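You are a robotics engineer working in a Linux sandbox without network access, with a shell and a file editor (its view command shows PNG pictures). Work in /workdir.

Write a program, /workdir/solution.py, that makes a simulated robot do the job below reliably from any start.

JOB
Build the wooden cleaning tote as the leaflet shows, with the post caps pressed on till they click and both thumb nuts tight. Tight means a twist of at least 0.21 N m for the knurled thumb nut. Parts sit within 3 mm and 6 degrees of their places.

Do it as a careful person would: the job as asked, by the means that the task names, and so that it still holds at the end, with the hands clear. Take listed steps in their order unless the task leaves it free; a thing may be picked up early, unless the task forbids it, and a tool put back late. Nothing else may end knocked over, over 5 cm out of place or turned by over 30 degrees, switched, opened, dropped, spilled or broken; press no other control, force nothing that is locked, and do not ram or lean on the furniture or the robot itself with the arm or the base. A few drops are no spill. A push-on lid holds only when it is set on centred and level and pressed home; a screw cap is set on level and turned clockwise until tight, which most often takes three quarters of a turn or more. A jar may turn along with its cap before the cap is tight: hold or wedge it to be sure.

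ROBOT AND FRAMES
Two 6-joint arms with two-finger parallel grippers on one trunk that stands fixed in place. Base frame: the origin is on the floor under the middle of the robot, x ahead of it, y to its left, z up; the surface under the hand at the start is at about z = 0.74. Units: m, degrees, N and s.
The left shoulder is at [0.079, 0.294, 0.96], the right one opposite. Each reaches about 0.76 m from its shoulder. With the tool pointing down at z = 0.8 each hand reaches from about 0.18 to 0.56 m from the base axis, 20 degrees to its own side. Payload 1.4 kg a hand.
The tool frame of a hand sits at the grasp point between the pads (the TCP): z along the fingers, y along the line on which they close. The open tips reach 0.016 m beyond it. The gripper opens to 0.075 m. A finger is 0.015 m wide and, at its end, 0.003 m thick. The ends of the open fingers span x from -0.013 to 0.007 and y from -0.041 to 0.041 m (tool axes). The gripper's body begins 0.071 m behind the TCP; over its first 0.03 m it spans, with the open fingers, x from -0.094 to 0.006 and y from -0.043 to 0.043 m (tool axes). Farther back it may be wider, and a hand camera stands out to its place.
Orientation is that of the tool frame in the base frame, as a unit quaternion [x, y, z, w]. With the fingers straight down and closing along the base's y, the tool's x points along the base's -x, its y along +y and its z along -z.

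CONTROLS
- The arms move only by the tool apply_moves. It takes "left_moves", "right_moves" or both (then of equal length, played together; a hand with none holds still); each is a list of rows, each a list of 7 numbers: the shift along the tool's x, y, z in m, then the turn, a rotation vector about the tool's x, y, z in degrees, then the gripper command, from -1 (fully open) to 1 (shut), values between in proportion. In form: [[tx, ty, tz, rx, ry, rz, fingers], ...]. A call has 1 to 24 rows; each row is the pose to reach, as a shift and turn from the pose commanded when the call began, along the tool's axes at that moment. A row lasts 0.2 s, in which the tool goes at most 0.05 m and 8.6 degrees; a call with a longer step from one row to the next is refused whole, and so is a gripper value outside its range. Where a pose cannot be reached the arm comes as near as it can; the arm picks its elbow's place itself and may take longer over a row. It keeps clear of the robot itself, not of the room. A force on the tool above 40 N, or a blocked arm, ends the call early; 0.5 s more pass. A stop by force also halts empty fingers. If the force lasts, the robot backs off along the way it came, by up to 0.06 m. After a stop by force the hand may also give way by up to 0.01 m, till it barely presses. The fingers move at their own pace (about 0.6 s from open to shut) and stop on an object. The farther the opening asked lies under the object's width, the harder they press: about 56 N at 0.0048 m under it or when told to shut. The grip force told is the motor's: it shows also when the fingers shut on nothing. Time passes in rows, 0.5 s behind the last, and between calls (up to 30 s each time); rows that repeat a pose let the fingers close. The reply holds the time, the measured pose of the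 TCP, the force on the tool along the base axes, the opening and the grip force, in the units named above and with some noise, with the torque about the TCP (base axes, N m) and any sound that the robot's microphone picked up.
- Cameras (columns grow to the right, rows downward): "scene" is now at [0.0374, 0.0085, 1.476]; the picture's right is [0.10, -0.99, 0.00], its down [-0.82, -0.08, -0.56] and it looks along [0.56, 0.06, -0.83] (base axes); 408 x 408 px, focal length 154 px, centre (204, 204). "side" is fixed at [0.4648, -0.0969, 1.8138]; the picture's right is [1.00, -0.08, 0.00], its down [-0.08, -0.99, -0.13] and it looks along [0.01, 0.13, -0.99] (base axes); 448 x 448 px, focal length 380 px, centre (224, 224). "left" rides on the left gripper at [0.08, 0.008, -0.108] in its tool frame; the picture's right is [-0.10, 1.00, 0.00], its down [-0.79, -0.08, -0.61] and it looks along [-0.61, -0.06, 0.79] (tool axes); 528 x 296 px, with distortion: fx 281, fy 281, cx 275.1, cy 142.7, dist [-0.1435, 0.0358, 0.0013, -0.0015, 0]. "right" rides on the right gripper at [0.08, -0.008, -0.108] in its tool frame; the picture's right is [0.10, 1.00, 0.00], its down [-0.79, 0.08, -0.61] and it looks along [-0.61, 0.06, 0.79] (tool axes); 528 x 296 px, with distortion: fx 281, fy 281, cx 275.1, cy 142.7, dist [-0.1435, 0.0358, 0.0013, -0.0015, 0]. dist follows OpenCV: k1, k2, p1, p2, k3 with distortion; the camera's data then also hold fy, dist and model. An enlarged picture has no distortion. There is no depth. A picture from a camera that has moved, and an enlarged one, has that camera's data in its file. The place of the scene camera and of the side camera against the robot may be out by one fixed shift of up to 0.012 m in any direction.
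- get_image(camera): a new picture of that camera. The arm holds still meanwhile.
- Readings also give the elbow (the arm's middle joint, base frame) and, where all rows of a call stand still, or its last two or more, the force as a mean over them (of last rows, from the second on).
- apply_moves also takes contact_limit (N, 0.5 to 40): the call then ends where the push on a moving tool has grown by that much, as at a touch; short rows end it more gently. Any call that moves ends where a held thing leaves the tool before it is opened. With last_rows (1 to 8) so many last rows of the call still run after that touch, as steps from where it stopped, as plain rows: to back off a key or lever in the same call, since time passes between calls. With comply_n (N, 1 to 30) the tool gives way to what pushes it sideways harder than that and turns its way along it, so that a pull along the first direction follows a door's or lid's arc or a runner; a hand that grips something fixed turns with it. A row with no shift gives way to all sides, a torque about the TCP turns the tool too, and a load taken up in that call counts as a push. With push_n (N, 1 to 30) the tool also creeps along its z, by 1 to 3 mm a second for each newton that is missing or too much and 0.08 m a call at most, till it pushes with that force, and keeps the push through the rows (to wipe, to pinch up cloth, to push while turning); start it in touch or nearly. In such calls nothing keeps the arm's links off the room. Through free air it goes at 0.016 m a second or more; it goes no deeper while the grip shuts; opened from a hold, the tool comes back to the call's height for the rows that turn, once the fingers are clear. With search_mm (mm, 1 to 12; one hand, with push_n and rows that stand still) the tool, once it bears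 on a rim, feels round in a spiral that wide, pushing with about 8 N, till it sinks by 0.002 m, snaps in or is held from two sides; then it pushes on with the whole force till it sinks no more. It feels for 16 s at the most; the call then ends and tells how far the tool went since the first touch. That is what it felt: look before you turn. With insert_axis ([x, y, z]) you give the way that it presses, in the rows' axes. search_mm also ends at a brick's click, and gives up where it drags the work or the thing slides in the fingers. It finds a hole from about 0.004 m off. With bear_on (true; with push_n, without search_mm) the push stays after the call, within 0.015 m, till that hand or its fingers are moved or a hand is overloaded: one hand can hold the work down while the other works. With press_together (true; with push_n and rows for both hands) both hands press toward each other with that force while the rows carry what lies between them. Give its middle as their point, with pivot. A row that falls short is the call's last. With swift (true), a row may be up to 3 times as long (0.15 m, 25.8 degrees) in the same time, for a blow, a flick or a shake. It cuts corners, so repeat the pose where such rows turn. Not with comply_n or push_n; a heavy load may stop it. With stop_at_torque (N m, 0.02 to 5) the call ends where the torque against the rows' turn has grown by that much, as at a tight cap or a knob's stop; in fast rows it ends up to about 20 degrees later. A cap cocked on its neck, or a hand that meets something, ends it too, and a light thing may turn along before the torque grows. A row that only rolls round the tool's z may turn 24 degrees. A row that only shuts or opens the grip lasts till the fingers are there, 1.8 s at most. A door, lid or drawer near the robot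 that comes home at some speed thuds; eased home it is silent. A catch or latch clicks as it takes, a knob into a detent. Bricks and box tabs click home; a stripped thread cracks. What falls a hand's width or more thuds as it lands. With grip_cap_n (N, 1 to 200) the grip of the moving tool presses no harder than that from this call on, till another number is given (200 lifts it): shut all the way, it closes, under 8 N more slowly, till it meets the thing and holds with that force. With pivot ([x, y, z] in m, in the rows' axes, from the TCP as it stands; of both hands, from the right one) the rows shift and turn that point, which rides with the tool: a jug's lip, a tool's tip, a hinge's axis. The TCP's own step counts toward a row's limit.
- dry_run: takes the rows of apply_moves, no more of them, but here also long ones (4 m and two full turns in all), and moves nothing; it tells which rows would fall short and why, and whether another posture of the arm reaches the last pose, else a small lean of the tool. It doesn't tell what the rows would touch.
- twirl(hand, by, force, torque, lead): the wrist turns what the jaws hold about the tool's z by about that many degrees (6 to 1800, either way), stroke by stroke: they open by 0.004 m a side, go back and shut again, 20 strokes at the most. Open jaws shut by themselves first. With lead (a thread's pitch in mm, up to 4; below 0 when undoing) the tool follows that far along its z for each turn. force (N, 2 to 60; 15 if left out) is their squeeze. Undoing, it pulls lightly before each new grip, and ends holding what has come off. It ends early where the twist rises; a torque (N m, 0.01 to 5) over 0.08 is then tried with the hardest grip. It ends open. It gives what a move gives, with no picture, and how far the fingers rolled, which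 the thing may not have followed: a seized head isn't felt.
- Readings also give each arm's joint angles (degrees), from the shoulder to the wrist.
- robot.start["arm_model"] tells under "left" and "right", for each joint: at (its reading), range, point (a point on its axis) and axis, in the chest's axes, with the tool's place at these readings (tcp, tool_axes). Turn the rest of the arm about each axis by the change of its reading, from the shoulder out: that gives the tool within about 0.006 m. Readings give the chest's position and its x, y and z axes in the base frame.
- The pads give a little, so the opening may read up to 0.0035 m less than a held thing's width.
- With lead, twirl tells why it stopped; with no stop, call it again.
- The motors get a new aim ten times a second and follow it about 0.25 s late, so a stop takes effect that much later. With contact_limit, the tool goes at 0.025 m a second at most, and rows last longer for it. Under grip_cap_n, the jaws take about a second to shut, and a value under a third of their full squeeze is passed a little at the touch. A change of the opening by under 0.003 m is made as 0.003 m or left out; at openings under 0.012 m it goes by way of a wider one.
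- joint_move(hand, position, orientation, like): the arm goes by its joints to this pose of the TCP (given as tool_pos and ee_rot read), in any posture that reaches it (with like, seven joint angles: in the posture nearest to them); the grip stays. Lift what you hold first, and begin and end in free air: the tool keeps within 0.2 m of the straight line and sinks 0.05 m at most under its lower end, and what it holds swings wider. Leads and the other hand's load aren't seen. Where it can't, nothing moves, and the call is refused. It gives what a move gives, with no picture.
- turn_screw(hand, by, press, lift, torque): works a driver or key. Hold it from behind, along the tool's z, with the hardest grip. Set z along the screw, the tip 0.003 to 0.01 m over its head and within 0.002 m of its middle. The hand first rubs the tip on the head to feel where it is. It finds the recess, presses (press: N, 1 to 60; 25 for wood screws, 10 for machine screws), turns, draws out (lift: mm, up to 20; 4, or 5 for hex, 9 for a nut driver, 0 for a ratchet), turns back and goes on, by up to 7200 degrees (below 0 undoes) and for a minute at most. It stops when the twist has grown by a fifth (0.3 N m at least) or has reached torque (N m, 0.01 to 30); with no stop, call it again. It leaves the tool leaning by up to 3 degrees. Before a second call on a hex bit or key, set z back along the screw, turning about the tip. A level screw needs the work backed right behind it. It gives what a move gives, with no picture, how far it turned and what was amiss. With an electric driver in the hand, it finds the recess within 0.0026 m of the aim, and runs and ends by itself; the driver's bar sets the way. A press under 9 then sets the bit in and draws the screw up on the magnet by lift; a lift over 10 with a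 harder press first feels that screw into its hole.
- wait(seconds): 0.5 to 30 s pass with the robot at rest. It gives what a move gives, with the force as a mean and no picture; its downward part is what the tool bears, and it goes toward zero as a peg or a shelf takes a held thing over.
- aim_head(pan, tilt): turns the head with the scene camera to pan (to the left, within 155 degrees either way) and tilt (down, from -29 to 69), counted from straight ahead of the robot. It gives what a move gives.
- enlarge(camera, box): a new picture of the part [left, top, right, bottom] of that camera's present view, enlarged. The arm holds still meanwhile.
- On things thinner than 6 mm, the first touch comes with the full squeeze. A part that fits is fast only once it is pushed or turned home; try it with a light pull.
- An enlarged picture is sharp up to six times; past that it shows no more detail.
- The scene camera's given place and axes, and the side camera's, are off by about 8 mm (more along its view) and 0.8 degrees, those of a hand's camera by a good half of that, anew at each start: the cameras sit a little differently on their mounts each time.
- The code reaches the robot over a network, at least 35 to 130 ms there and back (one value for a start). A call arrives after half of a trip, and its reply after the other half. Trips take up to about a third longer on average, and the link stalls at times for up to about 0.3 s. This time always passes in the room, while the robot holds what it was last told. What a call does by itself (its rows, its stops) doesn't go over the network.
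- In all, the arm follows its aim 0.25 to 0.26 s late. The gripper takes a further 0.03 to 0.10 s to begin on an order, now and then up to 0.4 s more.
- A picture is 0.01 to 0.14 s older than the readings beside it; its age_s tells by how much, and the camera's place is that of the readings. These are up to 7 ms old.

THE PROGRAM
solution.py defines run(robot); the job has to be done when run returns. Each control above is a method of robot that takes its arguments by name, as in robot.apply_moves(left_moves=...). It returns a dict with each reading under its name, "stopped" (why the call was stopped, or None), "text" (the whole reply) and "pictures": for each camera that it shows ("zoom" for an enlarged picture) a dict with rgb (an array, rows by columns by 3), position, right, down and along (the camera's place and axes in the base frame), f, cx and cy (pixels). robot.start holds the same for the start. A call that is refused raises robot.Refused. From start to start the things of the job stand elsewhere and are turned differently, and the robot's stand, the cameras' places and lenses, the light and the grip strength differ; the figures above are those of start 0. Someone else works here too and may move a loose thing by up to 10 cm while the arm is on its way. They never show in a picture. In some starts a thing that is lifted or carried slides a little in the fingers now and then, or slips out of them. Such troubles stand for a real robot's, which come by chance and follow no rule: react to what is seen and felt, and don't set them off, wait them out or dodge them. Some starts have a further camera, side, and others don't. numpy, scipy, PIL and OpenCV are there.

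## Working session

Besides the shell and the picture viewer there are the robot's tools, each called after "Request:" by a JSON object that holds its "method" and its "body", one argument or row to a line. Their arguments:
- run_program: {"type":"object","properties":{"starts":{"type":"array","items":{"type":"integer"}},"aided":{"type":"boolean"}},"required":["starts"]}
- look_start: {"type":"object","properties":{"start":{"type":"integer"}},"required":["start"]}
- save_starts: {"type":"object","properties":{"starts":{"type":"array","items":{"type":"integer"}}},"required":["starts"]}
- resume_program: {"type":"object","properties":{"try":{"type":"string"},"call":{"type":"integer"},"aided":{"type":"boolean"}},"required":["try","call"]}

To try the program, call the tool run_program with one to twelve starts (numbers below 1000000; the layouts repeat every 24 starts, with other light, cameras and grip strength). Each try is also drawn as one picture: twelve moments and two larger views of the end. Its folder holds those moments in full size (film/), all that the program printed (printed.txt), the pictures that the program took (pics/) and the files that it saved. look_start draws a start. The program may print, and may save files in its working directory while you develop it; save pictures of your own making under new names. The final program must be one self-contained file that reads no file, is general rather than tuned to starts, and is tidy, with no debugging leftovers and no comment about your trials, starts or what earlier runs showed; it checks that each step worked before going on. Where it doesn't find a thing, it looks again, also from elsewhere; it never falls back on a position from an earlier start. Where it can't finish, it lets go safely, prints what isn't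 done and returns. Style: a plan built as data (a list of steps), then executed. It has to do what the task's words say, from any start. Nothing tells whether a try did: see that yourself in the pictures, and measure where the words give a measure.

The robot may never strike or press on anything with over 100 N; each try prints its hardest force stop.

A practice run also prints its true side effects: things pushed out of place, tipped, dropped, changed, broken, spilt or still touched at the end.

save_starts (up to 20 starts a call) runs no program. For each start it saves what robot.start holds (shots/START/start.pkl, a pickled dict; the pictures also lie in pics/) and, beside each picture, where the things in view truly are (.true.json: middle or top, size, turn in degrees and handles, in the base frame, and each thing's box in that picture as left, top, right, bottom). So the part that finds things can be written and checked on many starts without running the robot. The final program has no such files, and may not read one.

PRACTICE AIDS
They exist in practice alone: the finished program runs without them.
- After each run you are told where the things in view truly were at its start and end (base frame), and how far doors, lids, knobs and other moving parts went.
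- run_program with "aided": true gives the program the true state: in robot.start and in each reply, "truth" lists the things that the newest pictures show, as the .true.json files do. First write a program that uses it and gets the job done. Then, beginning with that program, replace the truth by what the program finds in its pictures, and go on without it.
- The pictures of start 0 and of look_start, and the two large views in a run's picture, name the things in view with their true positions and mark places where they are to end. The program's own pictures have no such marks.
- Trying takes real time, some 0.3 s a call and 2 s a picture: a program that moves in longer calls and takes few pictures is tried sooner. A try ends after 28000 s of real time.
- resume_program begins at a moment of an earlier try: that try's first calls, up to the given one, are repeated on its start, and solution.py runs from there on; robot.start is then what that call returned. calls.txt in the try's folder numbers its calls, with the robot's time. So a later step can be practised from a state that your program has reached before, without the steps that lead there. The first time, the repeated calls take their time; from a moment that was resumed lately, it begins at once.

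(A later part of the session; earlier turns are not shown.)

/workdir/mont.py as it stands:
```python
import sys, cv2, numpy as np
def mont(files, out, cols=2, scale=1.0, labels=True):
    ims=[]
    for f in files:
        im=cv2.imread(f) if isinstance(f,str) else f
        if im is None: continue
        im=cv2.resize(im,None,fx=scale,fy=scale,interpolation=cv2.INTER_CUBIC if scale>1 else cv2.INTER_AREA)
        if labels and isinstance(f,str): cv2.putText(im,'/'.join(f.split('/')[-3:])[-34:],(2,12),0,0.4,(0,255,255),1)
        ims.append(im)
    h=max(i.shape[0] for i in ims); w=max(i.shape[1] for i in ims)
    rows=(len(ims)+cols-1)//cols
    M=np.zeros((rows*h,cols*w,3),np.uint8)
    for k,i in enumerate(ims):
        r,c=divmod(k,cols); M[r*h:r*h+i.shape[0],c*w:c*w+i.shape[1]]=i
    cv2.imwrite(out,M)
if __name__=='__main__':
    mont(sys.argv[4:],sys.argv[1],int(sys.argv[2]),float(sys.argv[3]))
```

```bash
cd /workdir && cat src/50_arm.py; cat tmp/hooks.py; cat sh.sh
```

```text
# --------------------------------------------------------------------- arm

FULL_GAP = 0.075
PARKED = np.array([85, -3, 108, 75, 0, 0]) * DEG
FAST, STEADY, GENTLE = 0.15, 0.06, 0.025


class Arm:
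    """Moves one arm and takes its pictures.  Poses are true ones unless they are called read or commanded."""

    def __init__(self, robot, world, side):
        self.robot, self.world, self.side = robot, world, side
        self.reply = robot.start
        self.command = self.read()
        self.opening = self.gap()
        self.parked = self.snapped = False
        self.tool = Tool(world.belief, side, backward(side, self.command))
        self.mount = inverse(self.command) @ camera_pose(robot.start["pictures"][side])
        self.camera = Camera(world.belief, self.tool, self.mount, spread((3, 3, 5.5), 0.3))

    def read(self):
        turned = Rotation.from_quat(self.reply[self.side + "_ee_rot"]).as_matrix()
        return pose(self.reply[self.side + "_tool_pos"], turned)

    def gap(self):
        return self.reply[self.side + "_finger_gap"]

    def twist(self):
        """The torque about the vertical that resists a clockwise turn."""
        return self.reply[self.side + "_torque"][2]

    def load(self):
        return next(iter(self.world.children(self.tool)), None)

    def holds(self, width):
        return self.opening == 0 and abs(self.gap() - width) < min(4 * MM, 0.6 * width)

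    def space(self, gap=None, but=()):
        return Space(self.world, self.tool, self.gap() if gap is None else gap, self.load(), but)

    def aim(self, T):
        """What is read when the tool truly is at T."""
        q = backward(self.side, T)
        if not np.isfinite(q).all():
            raise OutOfReach("a place is out of reach")
        return forward(self.side, self.tool.as_read(q))

    def note(self, reply):
        self.reply, self.parked = reply, False
        self.snapped |= any(line.startswith("heard") and ("snap" in line or "click" in line)
                            for line in reply["text"].splitlines())
        q = backward(self.side, self.read())
        if np.isfinite(q).all():
            self.tool.moved(q)

    def send(self, commands, torque=None):
        """Plays a row for each commanded pose, and more rows where a step is too long for one.

        With a torque, the rows end where the twist has grown by that much; the result tells whether they did.
        """
        fingers = float(np.clip(1 - 2 * self.opening / FULL_GAP, -1, 1))
        options, poses = {"stop_at_torque": torque} if torque else {}, []
        for A, B in zip([self.command, *commands], commands):
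            step = to_twist(inverse(A) @ B)
            count = 1 + int(max(norm(step[:3]) / 0.04, norm(step[3:]) / (7.6 * DEG)))
            poses += [between(A, B, (k + 1) / count) for k in range(count)]
        for first in range(0, len(poses), 24):
            batch = poses[first:first + 24]
            twists = [to_twist(inverse(self.command) @ T) for T in batch]
            rows = [[*map(float, v[:3]), *map(float, v[3:] / DEG), fingers] for v in twists]
            self.note(self.robot.apply_moves(**{self.side + "_moves": rows}, **options))
            stop, short = self.reply["stopped"], "out of reach" in self.reply["text"]
            self.command = self.read() if stop or short else batch[-1]
            if stop and torque and "torque" in stop:
                return True
            if stop:
                raise (Trouble if "left the tool" in stop else Blocked)("the arm was " + stop)
            if short:
                raise OutOfReach("the arm is at the end of its reach")
        return False

    def follow(self, commands, speed):
        """Leads the command through some poses, at one speed in m/s or one for each, starting and ending gently."""
        commands = [self.command, *commands]
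        legs = np.array([to_twist(inverse(A) @ B) for A, B in zip(commands, commands[1:])])
        lengths = np.maximum(norm(legs[:, :3]), 0.25 * norm(legs[:, 3:])) + 1e-9
        marks = np.r_[0, np.cumsum(lengths / speed)]
        count = int(np.ceil(marks[-1] / 0.2)) + 2 * (lengths.sum() > 0.02)
        pace = np.minimum(np.minimum(np.arange(count) + 1, count - np.arange(count)), 3)
        places = np.interp(np.cumsum(pace) / pace.sum() * marks[-1], marks, np.arange(len(marks)))
        self.send([between(commands[k], commands[k + 1], t - k) for t in places for k in [min(int(t), len(legs) - 1)]])

    def keep_up(self, most):
        """Takes the push off and gives up if the hand trails its command by more than friction explains."""
        if norm(self.command[:3, 3] - self.read()[:3, 3] - 3 * MM * UP) > most:
            self.follow([self.read()], STEADY)
            raise Trouble("something holds the hand back")

    def swing(self, q):
        """Goes round all that is known to a posture, the slower the less room there is."""
        space = self.space(max(self.gap(), self.opening))
        route = space.route(self.tool.true(self.tool.q), q)
        postures = np.linspace(route[:-1], route[1:], 11, axis=1)[:, 1:].reshape(-1, 6)
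        self.command = self.read()
        speeds = np.clip(4.5 * space.room(postures)[0], STEADY, FAST)
        self.follow(forward(self.side, self.tool.as_read(postures)), speeds)
        self.keep_up(0.03)

    def travel(self, T):
        self.swing(self.tool.true(backward(self.side, self.aim(T))))

    def park(self):
        if not self.parked:
            self.swing(PARKED * (SIDES[self.side], 1, 1, 1, 1, 1))
            self.parked = True

    def glide(self, T, speed=STEADY):
        """Goes straight to T, by as much as the tool is away from it."""
        start = self.tool.world()
        self.command = self.read()
        self.follow([self.aim(between(start, T, share)) for share in (0.25, 0.5, 0.75, 1)], speed)

    def rise(self, height, speed=STEADY):
        """Goes straight up, as far as the arm reaches and no nearer to anything overhead."""
        poses, space = raised(self.tool.world(), np.linspace(0, height, 12)), self.space()
        room = space.room(backward(self.side, poses))[0]
        blocked = np.isinf(space.reach(poses)) | ((room < 4 * MM) & (room < np.maximum.accumulate(room) - 4 * MM))
        with suppress(OutOfReach):
            self.glide(poses[blocked[1:].argmax() if blocked[1:].any() else -1], speed)

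    def miss(self, T, points):
        """How far points that ride with the tool are from where they would be with the tool at T."""
        return apply(self.tool.world(), points) - apply(T, points)

    def settle(self, T, points, across, height, tries=6):
        """Works against sag and friction until the points are within the given distances of their places."""
        for _ in range(tries):
            miss = self.miss(T, points)
            if norm(miss[:, :2]).max() < across and np.abs(miss[:, 2]).max() < height:
                return True
            with suppress(OutOfReach):
                self.send([self.command @ from_twist(0.75 * to_twist(inverse(self.read()) @ self.aim(T)))])
            self.keep_up(0.022)
        return False

    def grip(self, opening):
        self.opening = opening
        self.send([self.command])

    def snap(self, box=None):
        if box is None:
            data = self.robot.get_image(camera=self.side)["pictures"][self.side]
        else:
            data = self.robot.enlarge(camera=self.side, box=[int(v) for v in box])["pictures"]["zoom"]
        self.tool.moved(backward(self.side, camera_pose(data) @ inverse(self.mount)))
        return Picture(data, self.camera)

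    def look(self, around=None, radius=0.0):
        """A picture with the hand masked out, enlarged around a point if one is given."""
        box = None
        if around is not None:
            lens = self.robot.start["pictures"][self.side]
            point = apply(inverse(self.camera.world()), around)
            size = np.array(lens["rgb"].shape[1::-1])
            half = size * np.clip(lens["f"] * radius / point[2] / size[1], 0.1, 0.5)
            middle = np.clip(point[:2] / point[2] * lens["f"] + (lens["cx"], lens["cy"]), half, size - half)
            box = np.r_[middle - half, middle + half]
        picture = self.snap(box)
        tips = np.vstack([FINGER_BACK[:3], FINGER_FRONT[:4]])
        roots = np.vstack([FINGER_BACK[2:], FINGER_FRONT[3:], FINGER_ROOT, [(7, 0, -13)]])
        body = np.array([(x, y, z) for x, z in ((-60, -25), (-40, -100)) for y in (-100, 100)])
        for points in finger_points(tips, self.gap()) + finger_points(roots, self.gap()) + [body]:
            picture.cover(apply(inverse(self.camera.T), points * MM))
        return picture

    def find_fingers(self):
        """Learns where the camera sits on the hand."""
        for opening, box in ((0.008, (140, 80, 410, 230)), (0.037, (140, 80, 410, 230)), (FULL_GAP, None)):
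            self.grip(opening)
            picture = self.snap(box)
            T, cov, _ = self.world.belief.relative(self.tool, self.camera)
            match = Fit(picture, fingers_shape(self.gap()), T, cov).best()
            if match and match.score > 0.6:
                self.world.belief.update(self.tool, self.camera, match)




# ==== dev hooks
import sys, time, pickle, os, traceback, builtins
np.set_printoptions(precision=1, suppress=True, linewidth=220)
DEV = dict(n=0, t=0.0, truth=[], job=None, t0=time.time(), calls=0, keep=False, plan=None)
def log(*a): builtins.print('[%4d %4.0f]' % (DEV['calls'], DEV['t']), *a, file=DEV['out'])
def print(*a): log("PRINT", *a, traceback.format_exc() if sys.exc_info()[1] and not isinstance(sys.exc_info()[1], Trouble) else "")
class Spy:
    def __init__(s, r): s.r = r; s.start = r.start; s.Refused = r.Refused
    def __getattr__(s, k):
        def f(**kw):
            rep = getattr(s.r, k)(**kw); DEV['calls'] += 1
            DEV['t'] = rep.get('t', DEV['t']); DEV['truth'] = rep.get('truth') or DEV['truth']
            extra = [l for l in rep['text'].split('\n') if k in ('apply_moves', 'twirl', 'wait') and l.strip() and not l.startswith(('left_', 'right_', 'chest', 'head', 't:', 'truth', 'stops so far', 'left joints allow', 'right joints allow'))]
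            if rep.get('stopped') or extra: log('REPLY', k, rep.get('stopped'), extra)
            return rep
        return f
def truth_err(thing):
    if not DEV['truth'] or not thing.known(): return ''
    c = apply(thing.world(), thing.shape.ball()[0])
    ts = [t for t in DEV['truth'] if thing.kind in t['name']]
    if not ts: return ''
    t = min(ts, key=lambda t: norm(c - t['centre']))
    return 'err %s tilt %s' % ((c - t['centre']) * 1e3, t['tilt']) if norm(c - t['centre']) < .03 else 'err far'
def overlay(pic, items, bad):
    im = np.ascontiguousarray((255 * (np.clip(pic.rgb[:, :, ::-1], 0, 255) / 255.) ** .75).astype(np.uint8))
    k = 1.5 if im.shape[1] < 600 else 1
    im = cv2.resize(im, None, fx=k, fy=k, interpolation=cv2.INTER_CUBIC)
    for fit, T in items:
        for u in ((pic.project(apply(T, fit.visible(T, 1200)[0])) + .5) * k).astype(int): im[u[1], u[0]] = (0, 0, 255) if bad else (0, 255, 0)
    return im
_best = Fit.best
def best(s, twists=None):
    m = _best(s, twists)
    if m is not None: DEV.setdefault('fits', []).append((s, m))
    return m
Fit.best = best
_update = Belief.update
def update(s, frame, camera, match): DEV['used'] = match; _update(s, frame, camera, match)
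Belief.update = update
_observe = World.observe
def observe(s, pic, thing, whole=False, slacks=()):
    DEV['fits'] = []; before = inverse(pic.camera.world()) @ thing.world()
    r = _observe(s, pic, thing, whole, slacks); fits = DEV['fits']; DEV['n'] += 1
    if fits:
        k = [m is DEV['used'] for _, m in fits].index(True) if r else 0; f, m = fits[k]
        log('  see#%d' % DEV['n'], thing.kind, r, 's%.2f e%d su%.0f' % (m.score, m.evidence, f.surprise(m)), 'tier%d/%d' % (k, len(fits)), f.colour(m.T, ()), 'd', to_twist(inverse(before) @ m.T) / ([MM] * 3 + [DEG] * 3), truth_err(thing))
        cv2.imwrite('o%04d.jpg' % DEV['n'], overlay(pic, [(f, m.T)], not r), [cv2.IMWRITE_JPEG_QUALITY, 80])
        if (DEV['keep'] or (thing.kind == 'panel' and isinstance(thing.parent, Tool))) and pic.camera is not s.head:
            pickle.dump(dict(kind=thing.kind, held=isinstance(thing.parent, Tool), seated=thing.parent is s.base, rgb=pic.raw, f=pic.f, c=pic.centre + .5, dist=pic.dist, covered=pic.covered, T=m.T, ok=r, prior=(f.T, f.cov), cast=pic.camera.cast,
                         kids=[(c.kind, c.seat) for c in s.children(thing)] if whole else [],
                         others=[(t.kind, inverse(pic.camera.world()) @ t.world()) for t in s.things if t.known() and t is not thing and t.kind in KINDS and not (whole and t.parent is thing)]), open('k%04d.pkl' % DEV['n'], 'wb'))
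    else: log('  see', thing.kind, r)
    return r
World.observe = observe
_pic = Picture.__init__
def pic_init(s, data, camera): _pic(s, data, camera); s.raw = data['rgb']
Picture.__init__ = pic_init
def traced(cls, name, show=lambda s, a, r: ''):
    fn = getattr(cls, name)
    def w(s, *a, **k):
        t = time.process_time(); r = fn(s, *a, **k); log(' ' + name, show(s, a, r), '(%.1f)' % (time.process_time() - t)); return r
    setattr(cls, name, w)
def where(arm):
    T = arm.tool.world(); return '%s p%s q%s' % (arm.side[0], (T[:3, 3] * 1e3).round(), (arm.tool.q / DEG).round())
traced(Arm, 'swing', lambda s, a, r: where(s))
_route = Space.route
def route(s, a, b, **k):
    r = _route(s, a, b, **k); q = np.linspace(r[:-1], r[1:], 31, axis=1).reshape(-1, 6); room = s.room(q)[0] * 1e3
    log('  route room %.0f mid %.0f %.0f' % (room[0], room[12:-12].min(), room[-1]), 'via', (r[1:3] / DEG).round().astype(int).ravel()); return r
Space.route = route
traced(Arm, 'grip', lambda s, a, r: '%.1f' % (s.gap() * 1e3))
traced(Arm, 'settle', lambda s, a, r: '%s %s' % (r, (s.miss(a[0], a[1]) * 1e3).ravel()))
traced(Planner, 'carry', lambda s, a, r: '%.1f %s' % (r.cost, r.arm and r.arm.side))
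traced(Planner, 'ferry', lambda s, a, r: '%s %s %.1f %s %s' % (a[0].kind, a[0].world()[:2, 3] * 1e3, r[0].cost, r[0].arm and r[0].arm.side, r[0].arm and r[1][:2, 3] * 1e3))
traced(Planner, 'hindrance', lambda s, a, r: '%s by %s' % (a[0].kind, r[0] and r[0].kind))
traced(Planner, 'hemmed_in', lambda s, a, r: [(t.kind, (t.world()[:2, 3] * 1e3).round()) for t in r])
traced(Planner, 'best_haul', lambda s, a, r: '%s %.1f %s %s -> %s turn %.0f blockers %s' % (a[0].kind, r.cost, r.arm.side, r.path[0][:2, 3] * 1e3, r.path[-1][:2, 3] * 1e3, wrap(heading(r.path[-1]) - heading(r.path[0])) / DEG, [t.kind for t in r.blockers]))
_over = World.turned_over
def turned_over(s, pic, part):
    DEV['fits'] = []; up = part.T[2, 2]; r = _over(s, pic, part)
    log('  OVER', part.kind, 'up %.0f' % up, r, ['s%.2f e%d' % (m.score, m.evidence) for _, m in DEV['fits']]); return r
World.turned_over = turned_over
traced(Insertion, 'lower', lambda s, a, r: '%s %s %.1f' % (s.seat.kind, r, s.height() * 1e3))
traced(Job, 'check_seat', lambda s, a, r: '%s %s %s' % (a[1].kind, (a[1].T[:3, 3] - a[1].seat[:3, 3]) * 1e3, truth_err(a[1])))
traced(Job, 'seen_from_aside', lambda s, a, r: 'ASIDE %s %s' % (a[1].kind, r))
traced(Job, 'recover', lambda s, a, r: 'missing %s' % [t.kind for t in s.world.missing()])
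traced(Job, 'survey', lambda s, a, r: 'missing %s' % [t.kind for t in s.world.missing()])
traced(World, 'find', lambda s, a, r: '%s up %.0f %s %s' % (a[1].kind, a[2].T[2, 2], r, a[1].world()[:3, 3] * 1e3 if r else ''))
traced(Tightening, 'sight', lambda s, a, r: 'h %.1f yaw %.1f %s' % (s.height() * 1e3, heading(s.world.base.world()) / DEG, s.world.base.world()[:2, 3] * 1e3))
traced(Tightening, 'prove', lambda s, a, r: '%s %s' % (r, tq(s.arm)))
traced(Tightening, 'turn_once', lambda s, a, r: '%s n%d' % (r, len(s.stroke)))
def tq(arm):
    F = np.array(arm.reply[arm.side + '_ft_force']); M = np.array(arm.reply[arm.side + '_torque'])
    return 'Mz %.2f F %s lag %.1f q6 %.1f' % (M[2], F, to_twist(inverse(arm.read()) @ arm.command)[5] / DEG, arm.tool.q[5] / DEG)
import re
START = int((re.findall(r'start(\d+)', os.getcwd()) or [-1])[0])
_send = Arm.send
def send(s, commands, torque=None):
    r = _send(s, commands, torque)
    if torque: log('    turned', r, tq(s))
    ins = DEV.get('ins')
    if ins and ins.arm is s and s.load():
        e = apply(inverse(ins.fixture.world() @ ins.seat.T), apply(s.tool.world(), ins.points())) - apply(ins.turn, ins.feet)
        lag = (s.command[:3, 3] - s.read()[:3, 3]) * 1e3
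        log('    .%d' % len(commands), (e[:1 + (abs(ins.feet[0, 0]) > .001)] * 1e3).ravel(), 'lag', lag, 'F', np.array(s.reply[s.side + '_ft_force']), 'M', np.array(s.reply[s.side + '_torque']) * 1e3)
    return r
Arm.send = send
_ins = Insertion.run
def ins_run(s):
    DEV['ins'] = s
    try: _ins(s)
    finally: DEV['ins'] = None
Insertion.run = ins_run
def seated_truth():
    log('TRUTH', [(t['name'][-4:], t['foot_top_z'], t['tilt']) for t in DEV['truth'] if t['foot_top_z'][0] > .747 or t['tilt'] > 3])
_attempt = attempt
def attempt(job, step, n):
    log('STEP', step.name, 'real %.0f cpu %.0f' % (time.time() - DEV['t0'], time.process_time()))
    return _attempt(job, step, n)
_run = run
def run(robot):
    DEV['out'] = open('out.txt', 'w', buffering=1)
    log(os.getcwd())
    if DEV['plan']: PLAN[:] = DEV['plan']
    try: _run(Spy(robot))
    except Exception: log('CRASH', traceback.format_exc()); builtins.print('CRASH')
    seated_truth(); log('END real %.0f cpu %.0f' % (time.time() - DEV['t0'], time.process_time()))
#!/bin/bash
# sh.sh RUN START pattern before after [nth]
f=/workdir/runs/$1_start$2/out.txt; n=$(grep -n "$3" $f | sed -n "${6:-1}p" | cut -d: -f1); sed -n "$((n-$4>0?n-$4:1)),$((n+$5))p" $f | sed 's/  */ /g; s/ M \[.*//; s/ tilt 0$//; s/\[ /[/g; s/ ([0-9.]*)$//' | cut -c1-150
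```

```bash
cd /workdir && ./sh.sh 032 109 "STEP lay on the handle bar" 2 130
```

```text
[644 1050] .3 [-0.3 0.5 0.7] lag [-0.9 0.6 -5.3] F [-2.5 2.2 0.4]
[645 1051] grip 43.5
[646 1053] STEP lay on the handle bar real 1575 cpu 153
[646 1053] carry inf None
[646 1053] ferry bar [242.3 327.2] 0.6 left [350. 315.]
[646 1053] route room 28 mid 40 36 via [-29 15 63 73 -4 13 1 7 114 70 -9 18]
[648 1060] swing l p[246. 326. 806.] q[6. 20. 129. 46. -1. 0.]
[649 1060] see#265 bar False s0.10 e-98 su8 tier0/3 white d [-0.7 3.9 -0.2 0.6 0.1 0.1] 
[649 1060] see#266 base True s0.70 e522 su12 tier0/3 wood d [1.1 4.7 -1.4 1. -0.3 -0.6] 
[649 1060] see#267 rack True s0.73 e375 su6 tier0/1 None d [-0.5 1.1 -2. 0.1 0.3 0.1] 
[649 1060] PRINT lay on the handle bar: something has been moved 
[650 1066] route room 40 mid 40 40 via [33 3 109 78 0 2 59 0 108 77 0 1]
[651 1069] swing l p[77. 511. 978.] q[86. -3. 108. 76. -0. -2.]
[659 1069] see#268 base True s0.71 e3090 su6 tier1/3 wood d [-1.5 -1.1 0.5 -0.1 0.5 0.1] 
[659 1069] see#269 leaflet True s0.88 e574 su1 tier0/1 None d [-0. -0. -0. 0. 0.1 0. ] 
[659 1069] see#270 rack True s0.78 e2000 su1 tier0/1 None d [-0. -0. -0. -0. 0. 0.] 
[659 1069] see#271 nut True s0.84 e105 su0 tier0/1 yellow d [0. -0. 0. -0. 0. -0.] 
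[659 1069] see#272 nut True s0.84 e116 su2 tier0/1 yellow d [0. -0.1 0.1 -0. 0. -0. ] 
[659 1069] see#273 bar True s0.87 e273 su0 tier0/1 brown d [0. 0. -0.1 -0.1 0. 0. ] 
[659 1069] find bar up 1 True [299.8 272.6 745.6]
[659 1069] survey missing []
[659 1069] recover missing []
[659 1069] carry inf None
[659 1069] ferry bar [299.8 272.6] 13.4 left [350. 315.]
[659 1069] route room 40 mid 37 11 via [58 -12 111 74 4 16 20 -27 136 30 6 -21]
[660 1081] swing l p[338. 282. 812.] q[6. 1. 151. -1. 13. -14.]
[661 1081] see#274 bar True s0.64 e136 su2 tier1/3 brown d [0.3 -0.7 -0.8 -0.2 0.5 -0.8] 
[661 1081] see#275 base True s0.57 e389 su7 tier0/3 brown d [0.1 -0.1 0.6 0.1 -0.1 -0.2] 
[661 1081] see#276 rack True s0.69 e847 su16 tier0/3 None d [-0.5 -1.6 0.7 -0.2 -0.1 -0.2] 
[662 1081] see#277 bar True s0.64 e135 su1 tier0/1 brown d [0.2 0. -0.1 -0.1 0.1 0. ] 
[663 1084] settle True [-0. 1.2 0.9]
[665 1087] settle True [-0.4 -0.4 -0.5]
[666 1088] grip 0.0
[667 1088] PRINT lay on the handle bar: the bar is not in the fingers 
[668 1090] grip 16.0
[669 1093] route room 40 mid 40 40 via [32 -10 127 44 9 -8 58 -6 117 60 5 -4]
[670 1097] swing l p[81. 513. 978.] q[85. -4. 108. 75. 0. -3.]
[678 1097] see#278 base True s0.72 e3186 su1 tier1/2 wood d [-1.1 -0.3 0.1 -0.2 0.2 -0.3] 
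[678 1097] see#279 leaflet True s0.88 e576 su1 tier0/1 None d [-0. -0. -0. 0. 0. 0.] 
[678 1097] see#280 rack True s0.78 e2033 su0 tier0/1 None d [-0. 0. -0. -0. 0. 0.] 
[678 1097] see#281 nut True s0.84 e106 su0 tier0/1 yellow d [0. -0. -0. -0. 0. 0.] 
[678 1097] see#282 nut True s0.86 e119 su1 tier0/1 yellow d [0. -0.1 0. -0. 0. -0. ] 
[678 1097] see#283 bar True s0.88 e200 su0 tier0/1 brown d [-0. -0. -0. -0. 0. -0.] 
[678 1097] find bar up 1 True [303.9 263.4 745.3]
[678 1097] survey missing []
[678 1097] recover missing []
[678 1097] carry inf None
[678 1097] ferry bar [303.9 263.4] 13.4 left [370. 315.]
[678 1097] route room 40 mid 27 6 via [78 -21 124 54 9 8 29 -15 137 33 16 -25]
[679 1108] swing l p[338. 265. 813.] q[3. 3. 149. 1. 16. -11.]
[680 1108] see#284 bar True s0.72 e133 su9 tier1/2 brown d [-1.2 1.1 -1.5 0.9 -0.6 -0.9] 
[680 1108] see#285 base True s0.58 e568 su8 tier1/3 brown d [1. -1.9 -1.1 0.1 -0.9 -0.3] 
[680 1108] see#286 rack True s0.70 e848 su14 tier0/3 None d [-1.2 -4.3 1.4 -0.4 -0.2 -0.4] 
[681 1108] see#287 bar True s0.69 e128 su2 tier0/1 brown d [-0.6 0. -0.3 0.2 -0. 0. ] 
[682 1110] settle True [-1.5 1. 1.2]
[684 1114] settle True [-0.4 -0. -0.3]
[685 1115] grip 0.0
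[686 1115] PRINT lay on the handle bar: the bar is not in the fingers 
[687 1116] grip 16.0
[688 1120] route room 40 mid 40 40 via [30 -7 125 44 12 -5 58 -5 117 59 6 -3]
[689 1124] swing l p[80. 511. 982.] q[85. -4. 108. 76. -0. -3.]
[697 1124] see#288 base True s0.70 e3008 su4 tier1/3 wood d [-3.3 -1.2 0.3 -0.3 0.3 -0.5] 
[697 1124] see#289 leaflet True s0.88 e579 su0 tier0/1 None d [-0. 0. -0. 0. 0. 0.] 
[697 1124] see#290 rack True s0.78 e2029 su0 tier0/1 None d [-0. 0. -0. -0. 0. 0.] 
[697 1124] see#291 nut True s0.84 e107 su0 tier0/1 yellow d [0. -0. -0. -0. 0. 0.] 
[697 1124] see#292 nut True s0.84 e116 su0 tier0/1 yellow d [0. -0. 0. -0. 0. -0.] 
[697 1124] see#293 bar True s0.89 e192 su0 tier0/1 brown d [-0. -0. -0.1 0. -0. 0. ] 
[697 1124] find bar up 1 True [308.7 260.5 744.7]
[697 1124] survey missing []
[697 1124] recover missing []
[697 1124] carry inf None
[697 1124] ferry bar [308.7 260.5] 14.8 left [370. 315.]
[697 1124] route room 40 mid 37 6 via [70 -16 125 49 5 14 42 -17 136 38 17 -19]
[698 1135] swing l p[342. 261. 811.] q[2. 4. 148. 0. 15. -12.]
[699 1135] see#294 bar True s0.74 e143 su4 tier0/1 brown d [0.4 1.2 -0.3 0.5 -0.1 -0.2] 
[699 1135] see#295 base True s0.55 e488 su11 tier0/3 wood d [0.5 -0.1 -1.8 -0. -0.4 -0.1] 
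[699 1135] see#296 rack True s0.69 e794 su5 tier0/3 None d [0.2 0.7 0.1 0. -0. 0.1] 
[700 1135] see#297 bar True s0.66 e139 su1 tier0/1 brown d [-0. 0.2 -0.2 0.1 0. -0.1] 
[701 1138] settle True [0.1 0.3 1.5]
[704 1142] settle True [0. -0.4 0.2]
[705 1143] grip 0.0
[706 1143] PRINT lay on the handle bar: the bar is not in the fingers 
[707 1144] grip 16.0
[708 1148] route room 40 mid 40 40 via [30 -7 125 43 11 -6 57 -5 116 59 5 -3]
[709 1152] swing l p[81. 513. 982.] q[85. -4. 108. 76. -0. -3.]
[717 1152] see#298 base True s0.69 e2954 su2 tier1/3 wood d [-3.9 -0.9 0.3 -0.2 0.1 -0.5] 
[717 1152] see#299 leaflet True s0.88 e578 su0 tier0/1 None d [-0. 0. -0. 0. 0. 0.] 
[717 1152] see#300 rack True s0.79 e2079 su0 tier0/1 None d [-0. 0. -0. -0. 0. 0.] 
[717 1152] see#301 nut True s0.85 e108 su0 tier0/1 yellow d [0. -0. -0. -0. 0. 0.] 
[717 1152] see#302 nut True s0.85 e117 su0 tier0/1 yellow d [-0. -0. 0. -0. 0. -0.] 
[717 1152] see#303 bar True s0.88 e205 su0 tier0/1 brown d [-0. -0. -0. 0. -0. 0.] 
[717 1152] find bar up 1 True [313.7 258.1 744.5]
[717 1152] survey missing []
[717 1152] recover missing []
[717 1152] carry inf None
[717 1152] ferry bar [313.7 258.1] 16.2 left [370. 315.]
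[717 1152] route room 40 mid 40 7 via [52 1 111 55 3 -2 19 -12 132 41 2 8]
[718 1162] swing l p[348. 259. 810.] q[2. 5. 146. 1. 15. -11.]
[719 1162] see#304 bar True s0.68 e157 su2 tier0/3 brown d [0.5 1.2 -0.6 0.1 -0.1 -0.3] 
[719 1162] see#305 base True s0.53 e407 su5 tier0/3 brown d [0.3 -0.3 -1. -0. -0.2 -0.1] 
[719 1162] see#306 rack True s0.69 e776 su3 tier0/3 None d [0.2 0.5 0. 0. 0. 0.1] 
[720 1162] see#307 bar True s0.68 e159 su1 tier0/1 brown d [-0.1 -0.1 -0.1 0. 0. -0. ] 
[721 1165] settle True [-0.5 0.4 1.3]
[723 1168] settle True [-0.7 -0.5 -0.8]
[724 1170] grip 0.0
[725 1170] PRINT lay on the handle bar: the bar is not in the fingers 
[726 1171] grip 16.0
[727 1174] route room 40 mid 40 40 via [29 -6 124 44 10 -6 57 -5 116 59 5 -3]
[728 1179] swing l p[82. 514. 979.] q[85. -3. 108. 76. 0. -2.]
[736 1179] see#308 base True s0.71 e3109 su2 tier1/3 wood d [-3. -0.5 0.3 -0.1 0.1 -0.6] 
[736 1179] see#309 leaflet True s0.89 e580 su0 tier0/1 None d [-0. -0. -0. 0. 0. 0.] 
[736 1179] see#310 rack True s0.79 e2077 su0 tier0/1 None d [-0. 0. -0. -0. 0. 0.] 
[736 1179] see#311 nut True s0.84 e106 su0 tier0/1 yellow d [0. -0. -0. -0. 0. 0.] 
[736 1179] see#312 nut True s0.85 e117 su0 tier0/1 yellow d [0. -0. 0. -0. 0. -0.] 
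[736 1179] see#313 bar True s0.88 e195 su0 tier0/1 brown d [-0. -0. -0. 0. 0. -0.] 
[736 1179] find bar up 1 True [318.6 254.4 744.4]
[736 1179] survey missing []
[736 1179] recover missing []
[736 1179] carry inf None
[736 1179] ferry bar [318.6 254.4] 16.1 left [370. 315.]
[736 1179] route room 40 mid 40 7 via [48 2 108 69 1 14 21 -18 146 17 8 -26]
[737 1189] swing l p[351. 256. 808.] q[1. 6. 146. 0. 14. -13.]
[738 1189] see#314 bar True s0.67 e167 su3 tier0/3 brown d [-0.3 1.3 -0.3 0.1 0. -0.3] 
[738 1189] see#315 base True s0.57 e445 su7 tier0/3 brown d [0.4 -0.1 -0.7 -0.2 -0.1 -0. ] 
[738 1189] see#316 rack True s0.70 e767 su1 tier0/3 None d [0. -0.1 0.3 -0. -0. -0. ] 
[739 1189] see#317 bar True s0.66 e155 su2 tier0/1 brown d [0.3 0.1 -0.2 0.1 -0.1 -0. ] 
[740 1192] settle True [-0.3 0.7 0.9]
[742 1196] settle True [-0.5 -0.4 -0.4]
[743 1197] grip 0.0
[744 1197] PRINT lay on the handle bar: the bar is not in the fingers 
[745 1198] grip 15.8
[746 1202] route room 40 mid 40 40 via [28 -6 124 43 10 -7 57 -5 116 59 5 -3]
[747 1206] swing l p[81. 512. 981.] q[85. -4. 108. 76. -0. -3.]
```

```bash
cd /workdir && d=runs/032_start109; python3 mont.py tmp/m.png 3 0.6 $d/o0265.jpg $d/o0273.jpg $d/o0274.jpg $d/o0277.jpg $d/o0287.jpg $d/o0275.jpg; ls $d | grep -v '^[ok][0-9]' ; ls $d/film; ls $d/pics | wc -l
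```

```text
calls.txt
film
film.png
out.txt
pics
printed.txt
solution.py
00_0s.png
01_79s.png
02_123s.png
03_158s.png
04_237s.png
05_330s.png
06_477s.png
07_659s.png
08_908s.png
09_1066s.png
10_1252s.png
11_1417s.png
630
```

View /workdir/tmp/m.png

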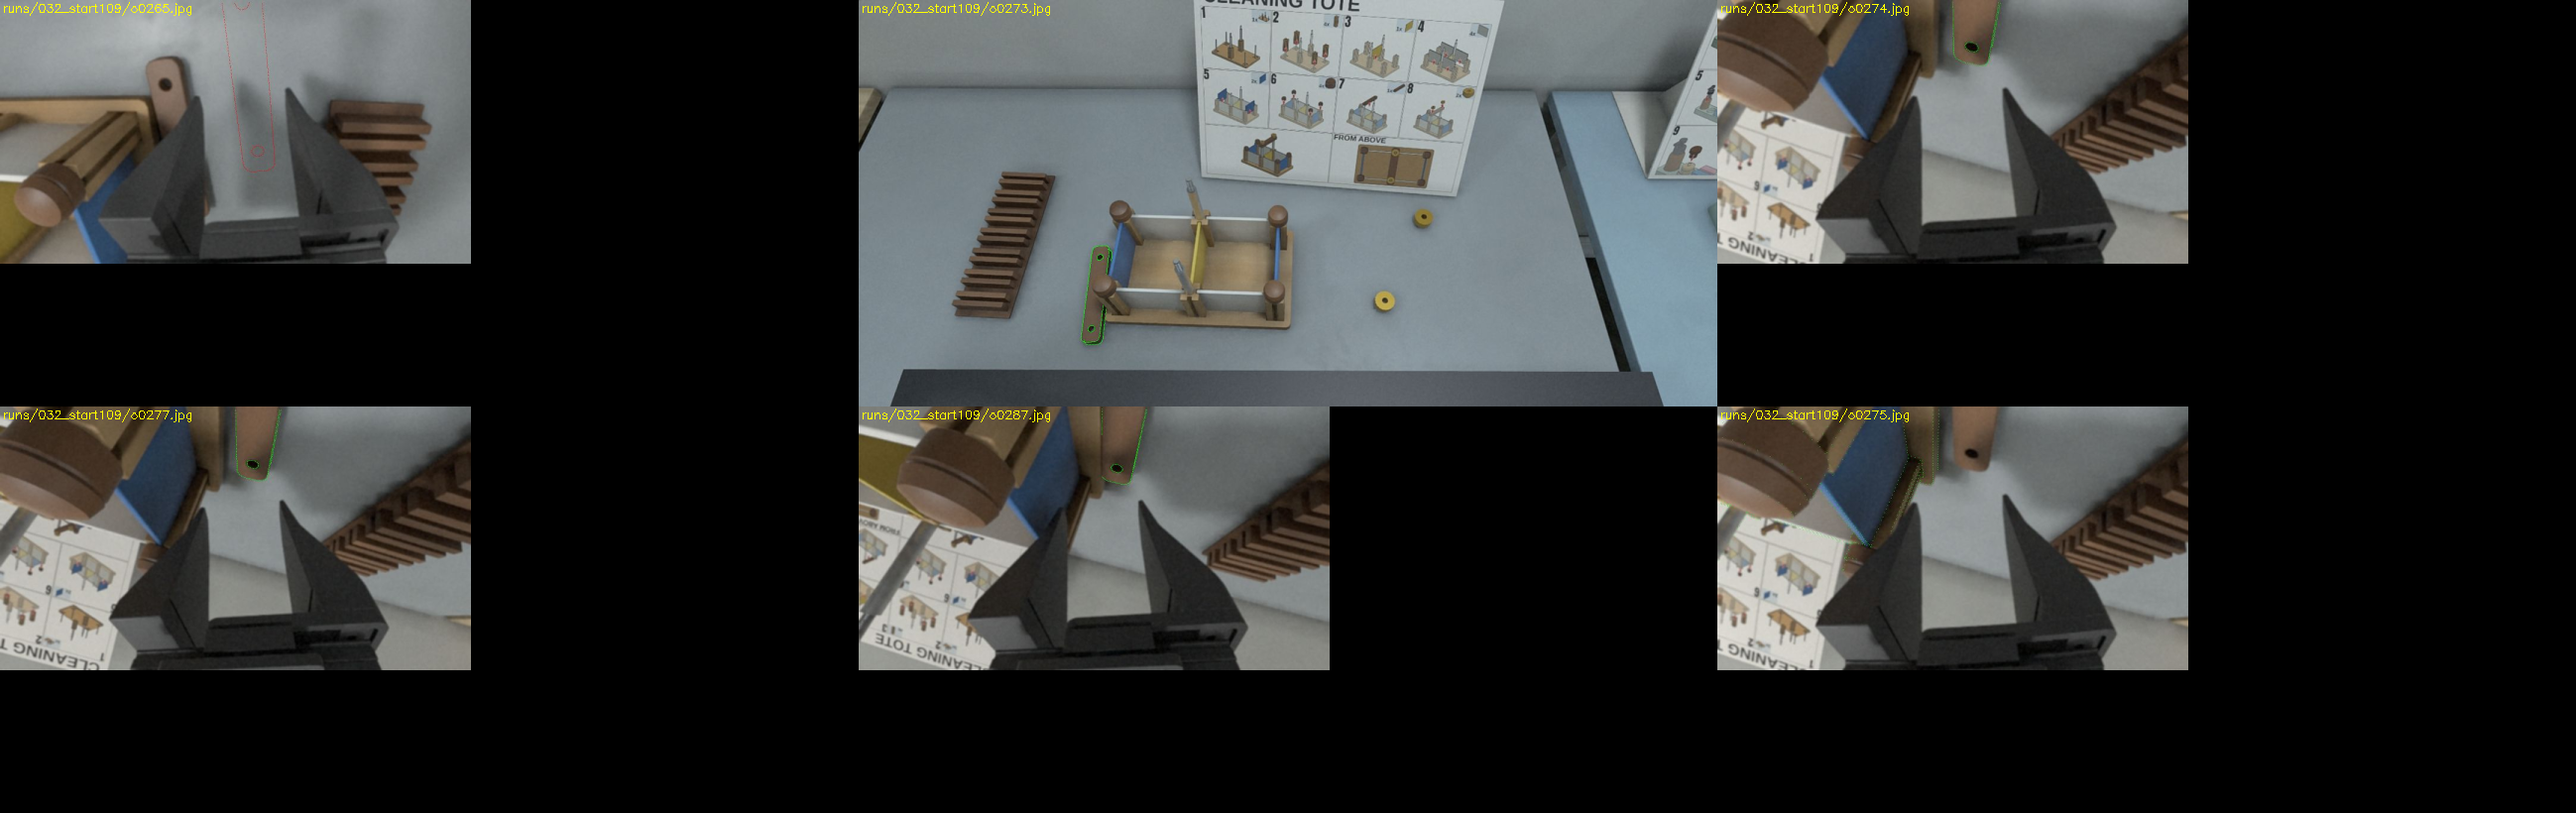

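```bash
cd /workdir && d=runs/032_start109; sed -n '660,668p' $d/calls.txt | cut -c1-200; ls $d/pics | grep png | awk -F_ '{print $1}' | tail -130 | tr '\n' ' '; grep -n "def bar_shape" -A12 src/20_shapes.py; grep -n "FINGER_BACK" -B1 -A6 src/20_shapes.py | head -60
```

```text
660 1080.6 s apply_moves
661 1080.7 s get_image
662 1082.5 s enlarge
663 1083.5 s apply_moves
664 1086.2 s apply_moves
665 1087.2 s apply_moves
666 1088.4 s apply_moves
667 1088.6 s enlarge
668 1089.6 s apply_moves
707 708 710 711 716 720 721 722 723 724 725 726 727 729 730 735 740 741 742 743 744 745 746 747 749 750 756 760 761 762 763 764 765 766 767 769 770 775 779 780 781 782 783 784 785 786 789 790 795 799 800 801 802 803 804 805 806 808 809 814 818 819 820 821 822 823 824 825 827 828 833 838 839 840 841 842 843 844 845 847 848 854 858 859 860 861 862 863 864 865 867 868 873 877 878 879 880 881 882 883 884 887 888 892 896 897 898 899 900 901 902 903 906 917 919 921 923 925 927 929 931 933 935 937 939 941 943 946 948 950 175:def bar_shape():
176-    s = Shape([(x, y, 0) for x in (-66, -42, -20, 0, 20, 42, 66) for y in (-6, 6)])
177-    s.plate(73.9, 12.9, 7.7, (-7, 6.7))
178-    for x in (-55, 55):
179-        s.ring(4.7, -7, 6.7, at=(x, 0))
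180-    return s
181-
182-
183-RACK_SLOTS = np.arange(-3, 4) * 34
184-
185-
186-def rack_shape():
187-    s = Shape()
225-
226:FINGER_BACK = np.array([(6.85, 0, 14.4), (7, 2.7, 15.6), (7.25, 7.67, -12.7), (7.3, 21.1, -44.9)])
227-FINGER_FRONT = np.array([(6.85, 0, 14.4), (-3.3, 0, 14.4), (-15.9, 0, 1.35), (-22.7, 0.5, -6.1), (-38, 1.5, -23.15)])
228-FINGER_ROOT = np.array([(20, 0, -68), (20, 24, -68), (-60, 0, -50), (-60, 24, -60)])
229-
230-
231-def finger_points(points, gap):
232-    """The same points on both fingers, in mm."""
--
237-    s = Shape()
238:    for outline in finger_points(FINGER_BACK, gap) + finger_points(FINGER_FRONT, gap):
239-        s.path(outline)
240-    return s
241-
242-
```

```bash
cd /workdir && ./sh.sh 032 109 "the base sticks" 75 30
```

```text
[813 1288] route room 40 mid 40 4 via [47 4 115 65 4 -8 19 -6 130 40 10 -18]
[814 1299] swing l p[370. 238. 811.] q[-3. 9. 141. 1. 14. -13.]
[815 1299] see#354 bar True s0.75 e148 su5 tier0/1 brown d [0.4 1.6 -0.4 0.5 -0.2 -0.2] 
[815 1299] see#355 base True s0.66 e582 su10 tier0/3 white d [0.4 -0.4 -1.1 -0.3 -0.1 -0. ] 
[815 1299] see#356 rack True s0.68 e404 su8 tier0/3 None d [0.2 0.6 0.9 -0. -0.1 0.1] 
[816 1299] see#357 bar True s0.75 e184 su1 tier0/1 brown d [-0.1 -0. -0.3 0. 0. -0. ] 
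[817 1302] settle True [-0. 0.4 1.8]
[819 1305] settle True [0.9 -0.3 0.9]
[820 1306] grip 0.0
[821 1306] PRINT lay on the handle bar: the bar is not in the fingers 
[822 1308] grip 16.0
[823 1311] route room 40 mid 40 40 via [27 -3 121 43 10 -7 56 -3 114 59 5 -3]
[824 1316] swing l p[83. 515. 978.] q[84. -3. 107. 76. 0. -3.]
[832 1316] see#358 base True s0.69 e2943 su2 tier1/3 wood d [-3.5 -0.6 0.3 0.1 -0.1 -0.7] 
[832 1316] see#359 leaflet True s0.89 e576 su0 tier0/1 None d [-0. -0. -0. 0. 0. 0.] 
[832 1316] see#360 rack True s0.79 e2045 su0 tier0/1 None d [-0. 0. -0. -0. 0. 0.] 
[832 1316] see#361 nut True s0.83 e104 su0 tier0/1 yellow d [0. -0. -0. -0. 0. 0.] 
[832 1316] see#362 nut True s0.84 e116 su0 tier0/1 yellow d [-0. -0. 0. -0. 0. -0.] 
[832 1316] see#363 bar True s0.89 e178 su0 tier0/1 brown d [-0. -0. -0. 0. 0. 0.] 
[832 1316] find bar up 1 True [342.2 236.8 744.4]
[832 1316] survey missing []
[832 1316] recover missing []
[832 1316] carry inf None
[832 1316] ferry bar [342.2 236.8] 14.9 left [370. 290.]
[832 1316] route room 40 mid 40 2 via [46 8 113 58 3 -31 15 10 124 36 12 -11]
[833 1326] swing l p[377. 238. 809.] q[-3. 11. 139. 1. 14. -12.]
[834 1326] see#364 bar True s0.67 e160 su5 tier0/3 brown d [0. 1.3 -0.9 0. -0. -0.4] 
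[834 1326] see#365 base True s0.62 e498 su7 tier0/3 blue d [0.4 -0.3 0.1 -0.1 0.1 0.1] 
[834 1326] see#366 rack True s0.67 e351 su4 tier0/3 None d [0.2 0.4 0.5 0. -0.1 0.1] 
[835 1326] see#367 bar True s0.67 e153 su1 tier0/1 brown d [0.1 0. -0.1 0. -0. -0. ] 
[836 1328] settle True [1. 1.4 1.6]
[837 1331] settle True [-0.8 0.2 1.1]
[838 1333] grip 0.0
[839 1333] PRINT lay on the handle bar: the bar is not in the fingers 
[840 1334] grip 16.0
[841 1338] route room 40 mid 40 40 via [26 -2 120 43 10 -7 56 -3 114 59 5 -3]
[842 1342] swing l p[82. 512. 980.] q[85. -4. 108. 76. 0. -3.]
[850 1342] see#368 base True s0.71 e3141 su1 tier1/3 wood d [-4.2 -0.7 0.2 0. -0. -1.1] 
[850 1342] see#369 leaflet True s0.88 e575 su0 tier0/1 None d [0. -0. -0. 0. 0. 0.] 
[850 1342] see#370 rack True s0.80 e2079 su0 tier0/1 None d [-0. -0. -0. -0. 0. 0.] 
[850 1342] see#371 nut True s0.83 e104 su0 tier0/1 yellow d [0. -0. -0. -0. 0. 0.] 
[850 1342] see#372 nut True s0.84 e116 su0 tier0/1 yellow d [0. -0. 0. -0. 0. -0.] 
[850 1342] see#373 bar True s0.91 e188 su0 tier0/1 brown d [-0. -0. -0. 0. 0. -0.] 
[850 1342] find bar up 1 True [349. 233.5 744.3]
[850 1342] survey missing []
[850 1342] recover missing []
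[850 1342] carry inf None
[850 1342] ferry bar [349. 233.5] inf None None
[850 1342] hindrance bar by base
[850 1342] best_haul base 2.0 left [331.8 86.6] -> [365. 20.] turn -0 blockers []
[850 1342] route room 40 mid 40 15 via [28 -12 103 75 3 15 -24 -10 112 78 0 22]
[852 1356] swing l p[276. 101. 922.] q[-50. 12. 104. 65. -0. 46.]
[853 1356] see#374 base True s0.62 e1004 su5 tier0/3 brown d [-2.2 -0.1 1.2 0.2 0.5 0.3] 
[853 1356] see bar None
[854 1357] settle True [-0.6 0. 1.3]
[856 1361] settle True [0.2 -0.3 0.1]
[857 1362] grip 12.0
[862 1366] settle False [-0.8 0.5 -3. ]
[864 1367] see#376 base True s0.61 e918 su5 tier0/3 wood d [1.2 3.2 3.3 1.1 0.3 1. ] 
[866 1369] see#377 base True s0.61 e880 su18 tier0/3 wood d [0.5 4.7 4.9 3. 0.4 1.8] 
[868 1371] see#378 base True s0.59 e862 su18 tier0/3 wood d [1.5 2.1 4.4 3.4 0.6 2.9] 
[870 1373] see#379 base True s0.59 e836 su19 tier0/3 wood d [1.3 1.6 4.3 3.7 0.5 2.3] 
[872 1375] see#380 base True s0.60 e856 su26 tier0/3 wood d [1.7 2.9 4.6 4.5 0.5 2.4] 
[874 1377] see#381 base True s0.61 e870 su36 tier0/3 brown d [1.1 2.9 4.9 5.4 0.5 2.2] 
[876 1379] see#382 base True s0.62 e932 su36 tier0/3 brown d [1.5 1.6 4.7 5.5 0.3 2. ] 
[878 1381] see#383 base True s0.64 e946 su29 tier0/3 brown d [3. -1. 3.9 4.8 0.6 5. ] 
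[880 1383] see#384 base True s0.64 e943 su24 tier0/3 brown d [3.3 0.1 3.5 4.4 0.6 4.5] 
[882 1385] see#385 base True s0.67 e1005 su17 tier0/3 brown d [2.6 -0.8 2.6 3.6 0.6 4.1] 
[884 1388] see#386 base True s0.63 e902 su11 tier0/3 brown d [3.2 -1. 2.3 2.8 0.5 3.9] 
[886 1390] see#387 base True s0.64 e927 su11 tier0/3 brown d [4.2 0.2 2.3 2.6 0.4 4.4] 
[888 1392] see#388 base True s0.66 e994 su14 tier0/3 brown d [4.2 2.2 2.5 3.2 0.2 4.2] 
[890 1394] see#389 base True s0.66 e998 su32 tier0/3 brown d [2.5 6. 4.4 5. 0.3 3.5] 
[892 1396] see#390 base True s0.65 e993 su44 tier0/3 white d [1.7 4.6 4.8 6.2 0.3 2.8] 
[894 1398] see#391 base True s0.45 e431 su20 tier0/3 brown d [2.9 -0.6 5. 3.4 0. 3.6] 
[896 1400] see#392 base True s0.44 e397 su20 tier1/3 brown d [2.9 2.3 4.3 3.9 -0.1 4. ] 
[897 1404] PRINT lay on the handle bar: the base sticks 
[897 1404] STEP lift the hands real 2068 cpu 239
[898 1405] grip 28.0
[899 1408] STEP put away the held part real 2076 cpu 239
[899 1408] STEP set down the held part real 2076 cpu 239
[899 1408] STEP open the hands real 2076 cpu 239
[899 1408] STEP take the hands clear real 2076 cpu 239
[899 1408] route room 37 mid 40 40 via [-7 11 91 78 1 64 39 4 100 77 1 32]
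[901 1417] swing l p[74. 514. 979.] q[87. -3. 107. 76. 1. -2.]
[901 1417] PRINT Not done: lay on the handle bar; screw on the thumb nut 1; screw on the thumb nut 2; put the rack back; take the hands clear 
[901 1417] TRUTH []
[901 1417] END real 2082 cpu 239
```

```bash
cd /workdir && d=runs/032_start109; ls $d/pics | grep png | sed -n '205,235p' | tr '\n' ' '; python3 mont.py tmp/m.png 4 0.8 $(ls $d/pics/*png | awk -F/ '{split($NF,a,"_"); if (a[1]>=688 && a[1]<=716) print}' | grep -v scene | tail -12)
```

```text
743_zoom.png 744_zoom.png 745_zoom.png 746_zoom.png 747_zoom.png 749_left.png 750_zoom.png 756_zoom.png 760_zoom.png 761_zoom.png 762_zoom.png 763_zoom.png 764_zoom.png 765_zoom.png 766_zoom.png 767_zoom.png 769_left.png 770_zoom.png 775_zoom.png 779_zoom.png 780_zoom.png 781_zoom.png 782_zoom.png 783_zoom.png 784_zoom.png 785_zoom.png 786_zoom.png 789_left.png 790_zoom.png 795_zoom.png 799_zoom.png 
```

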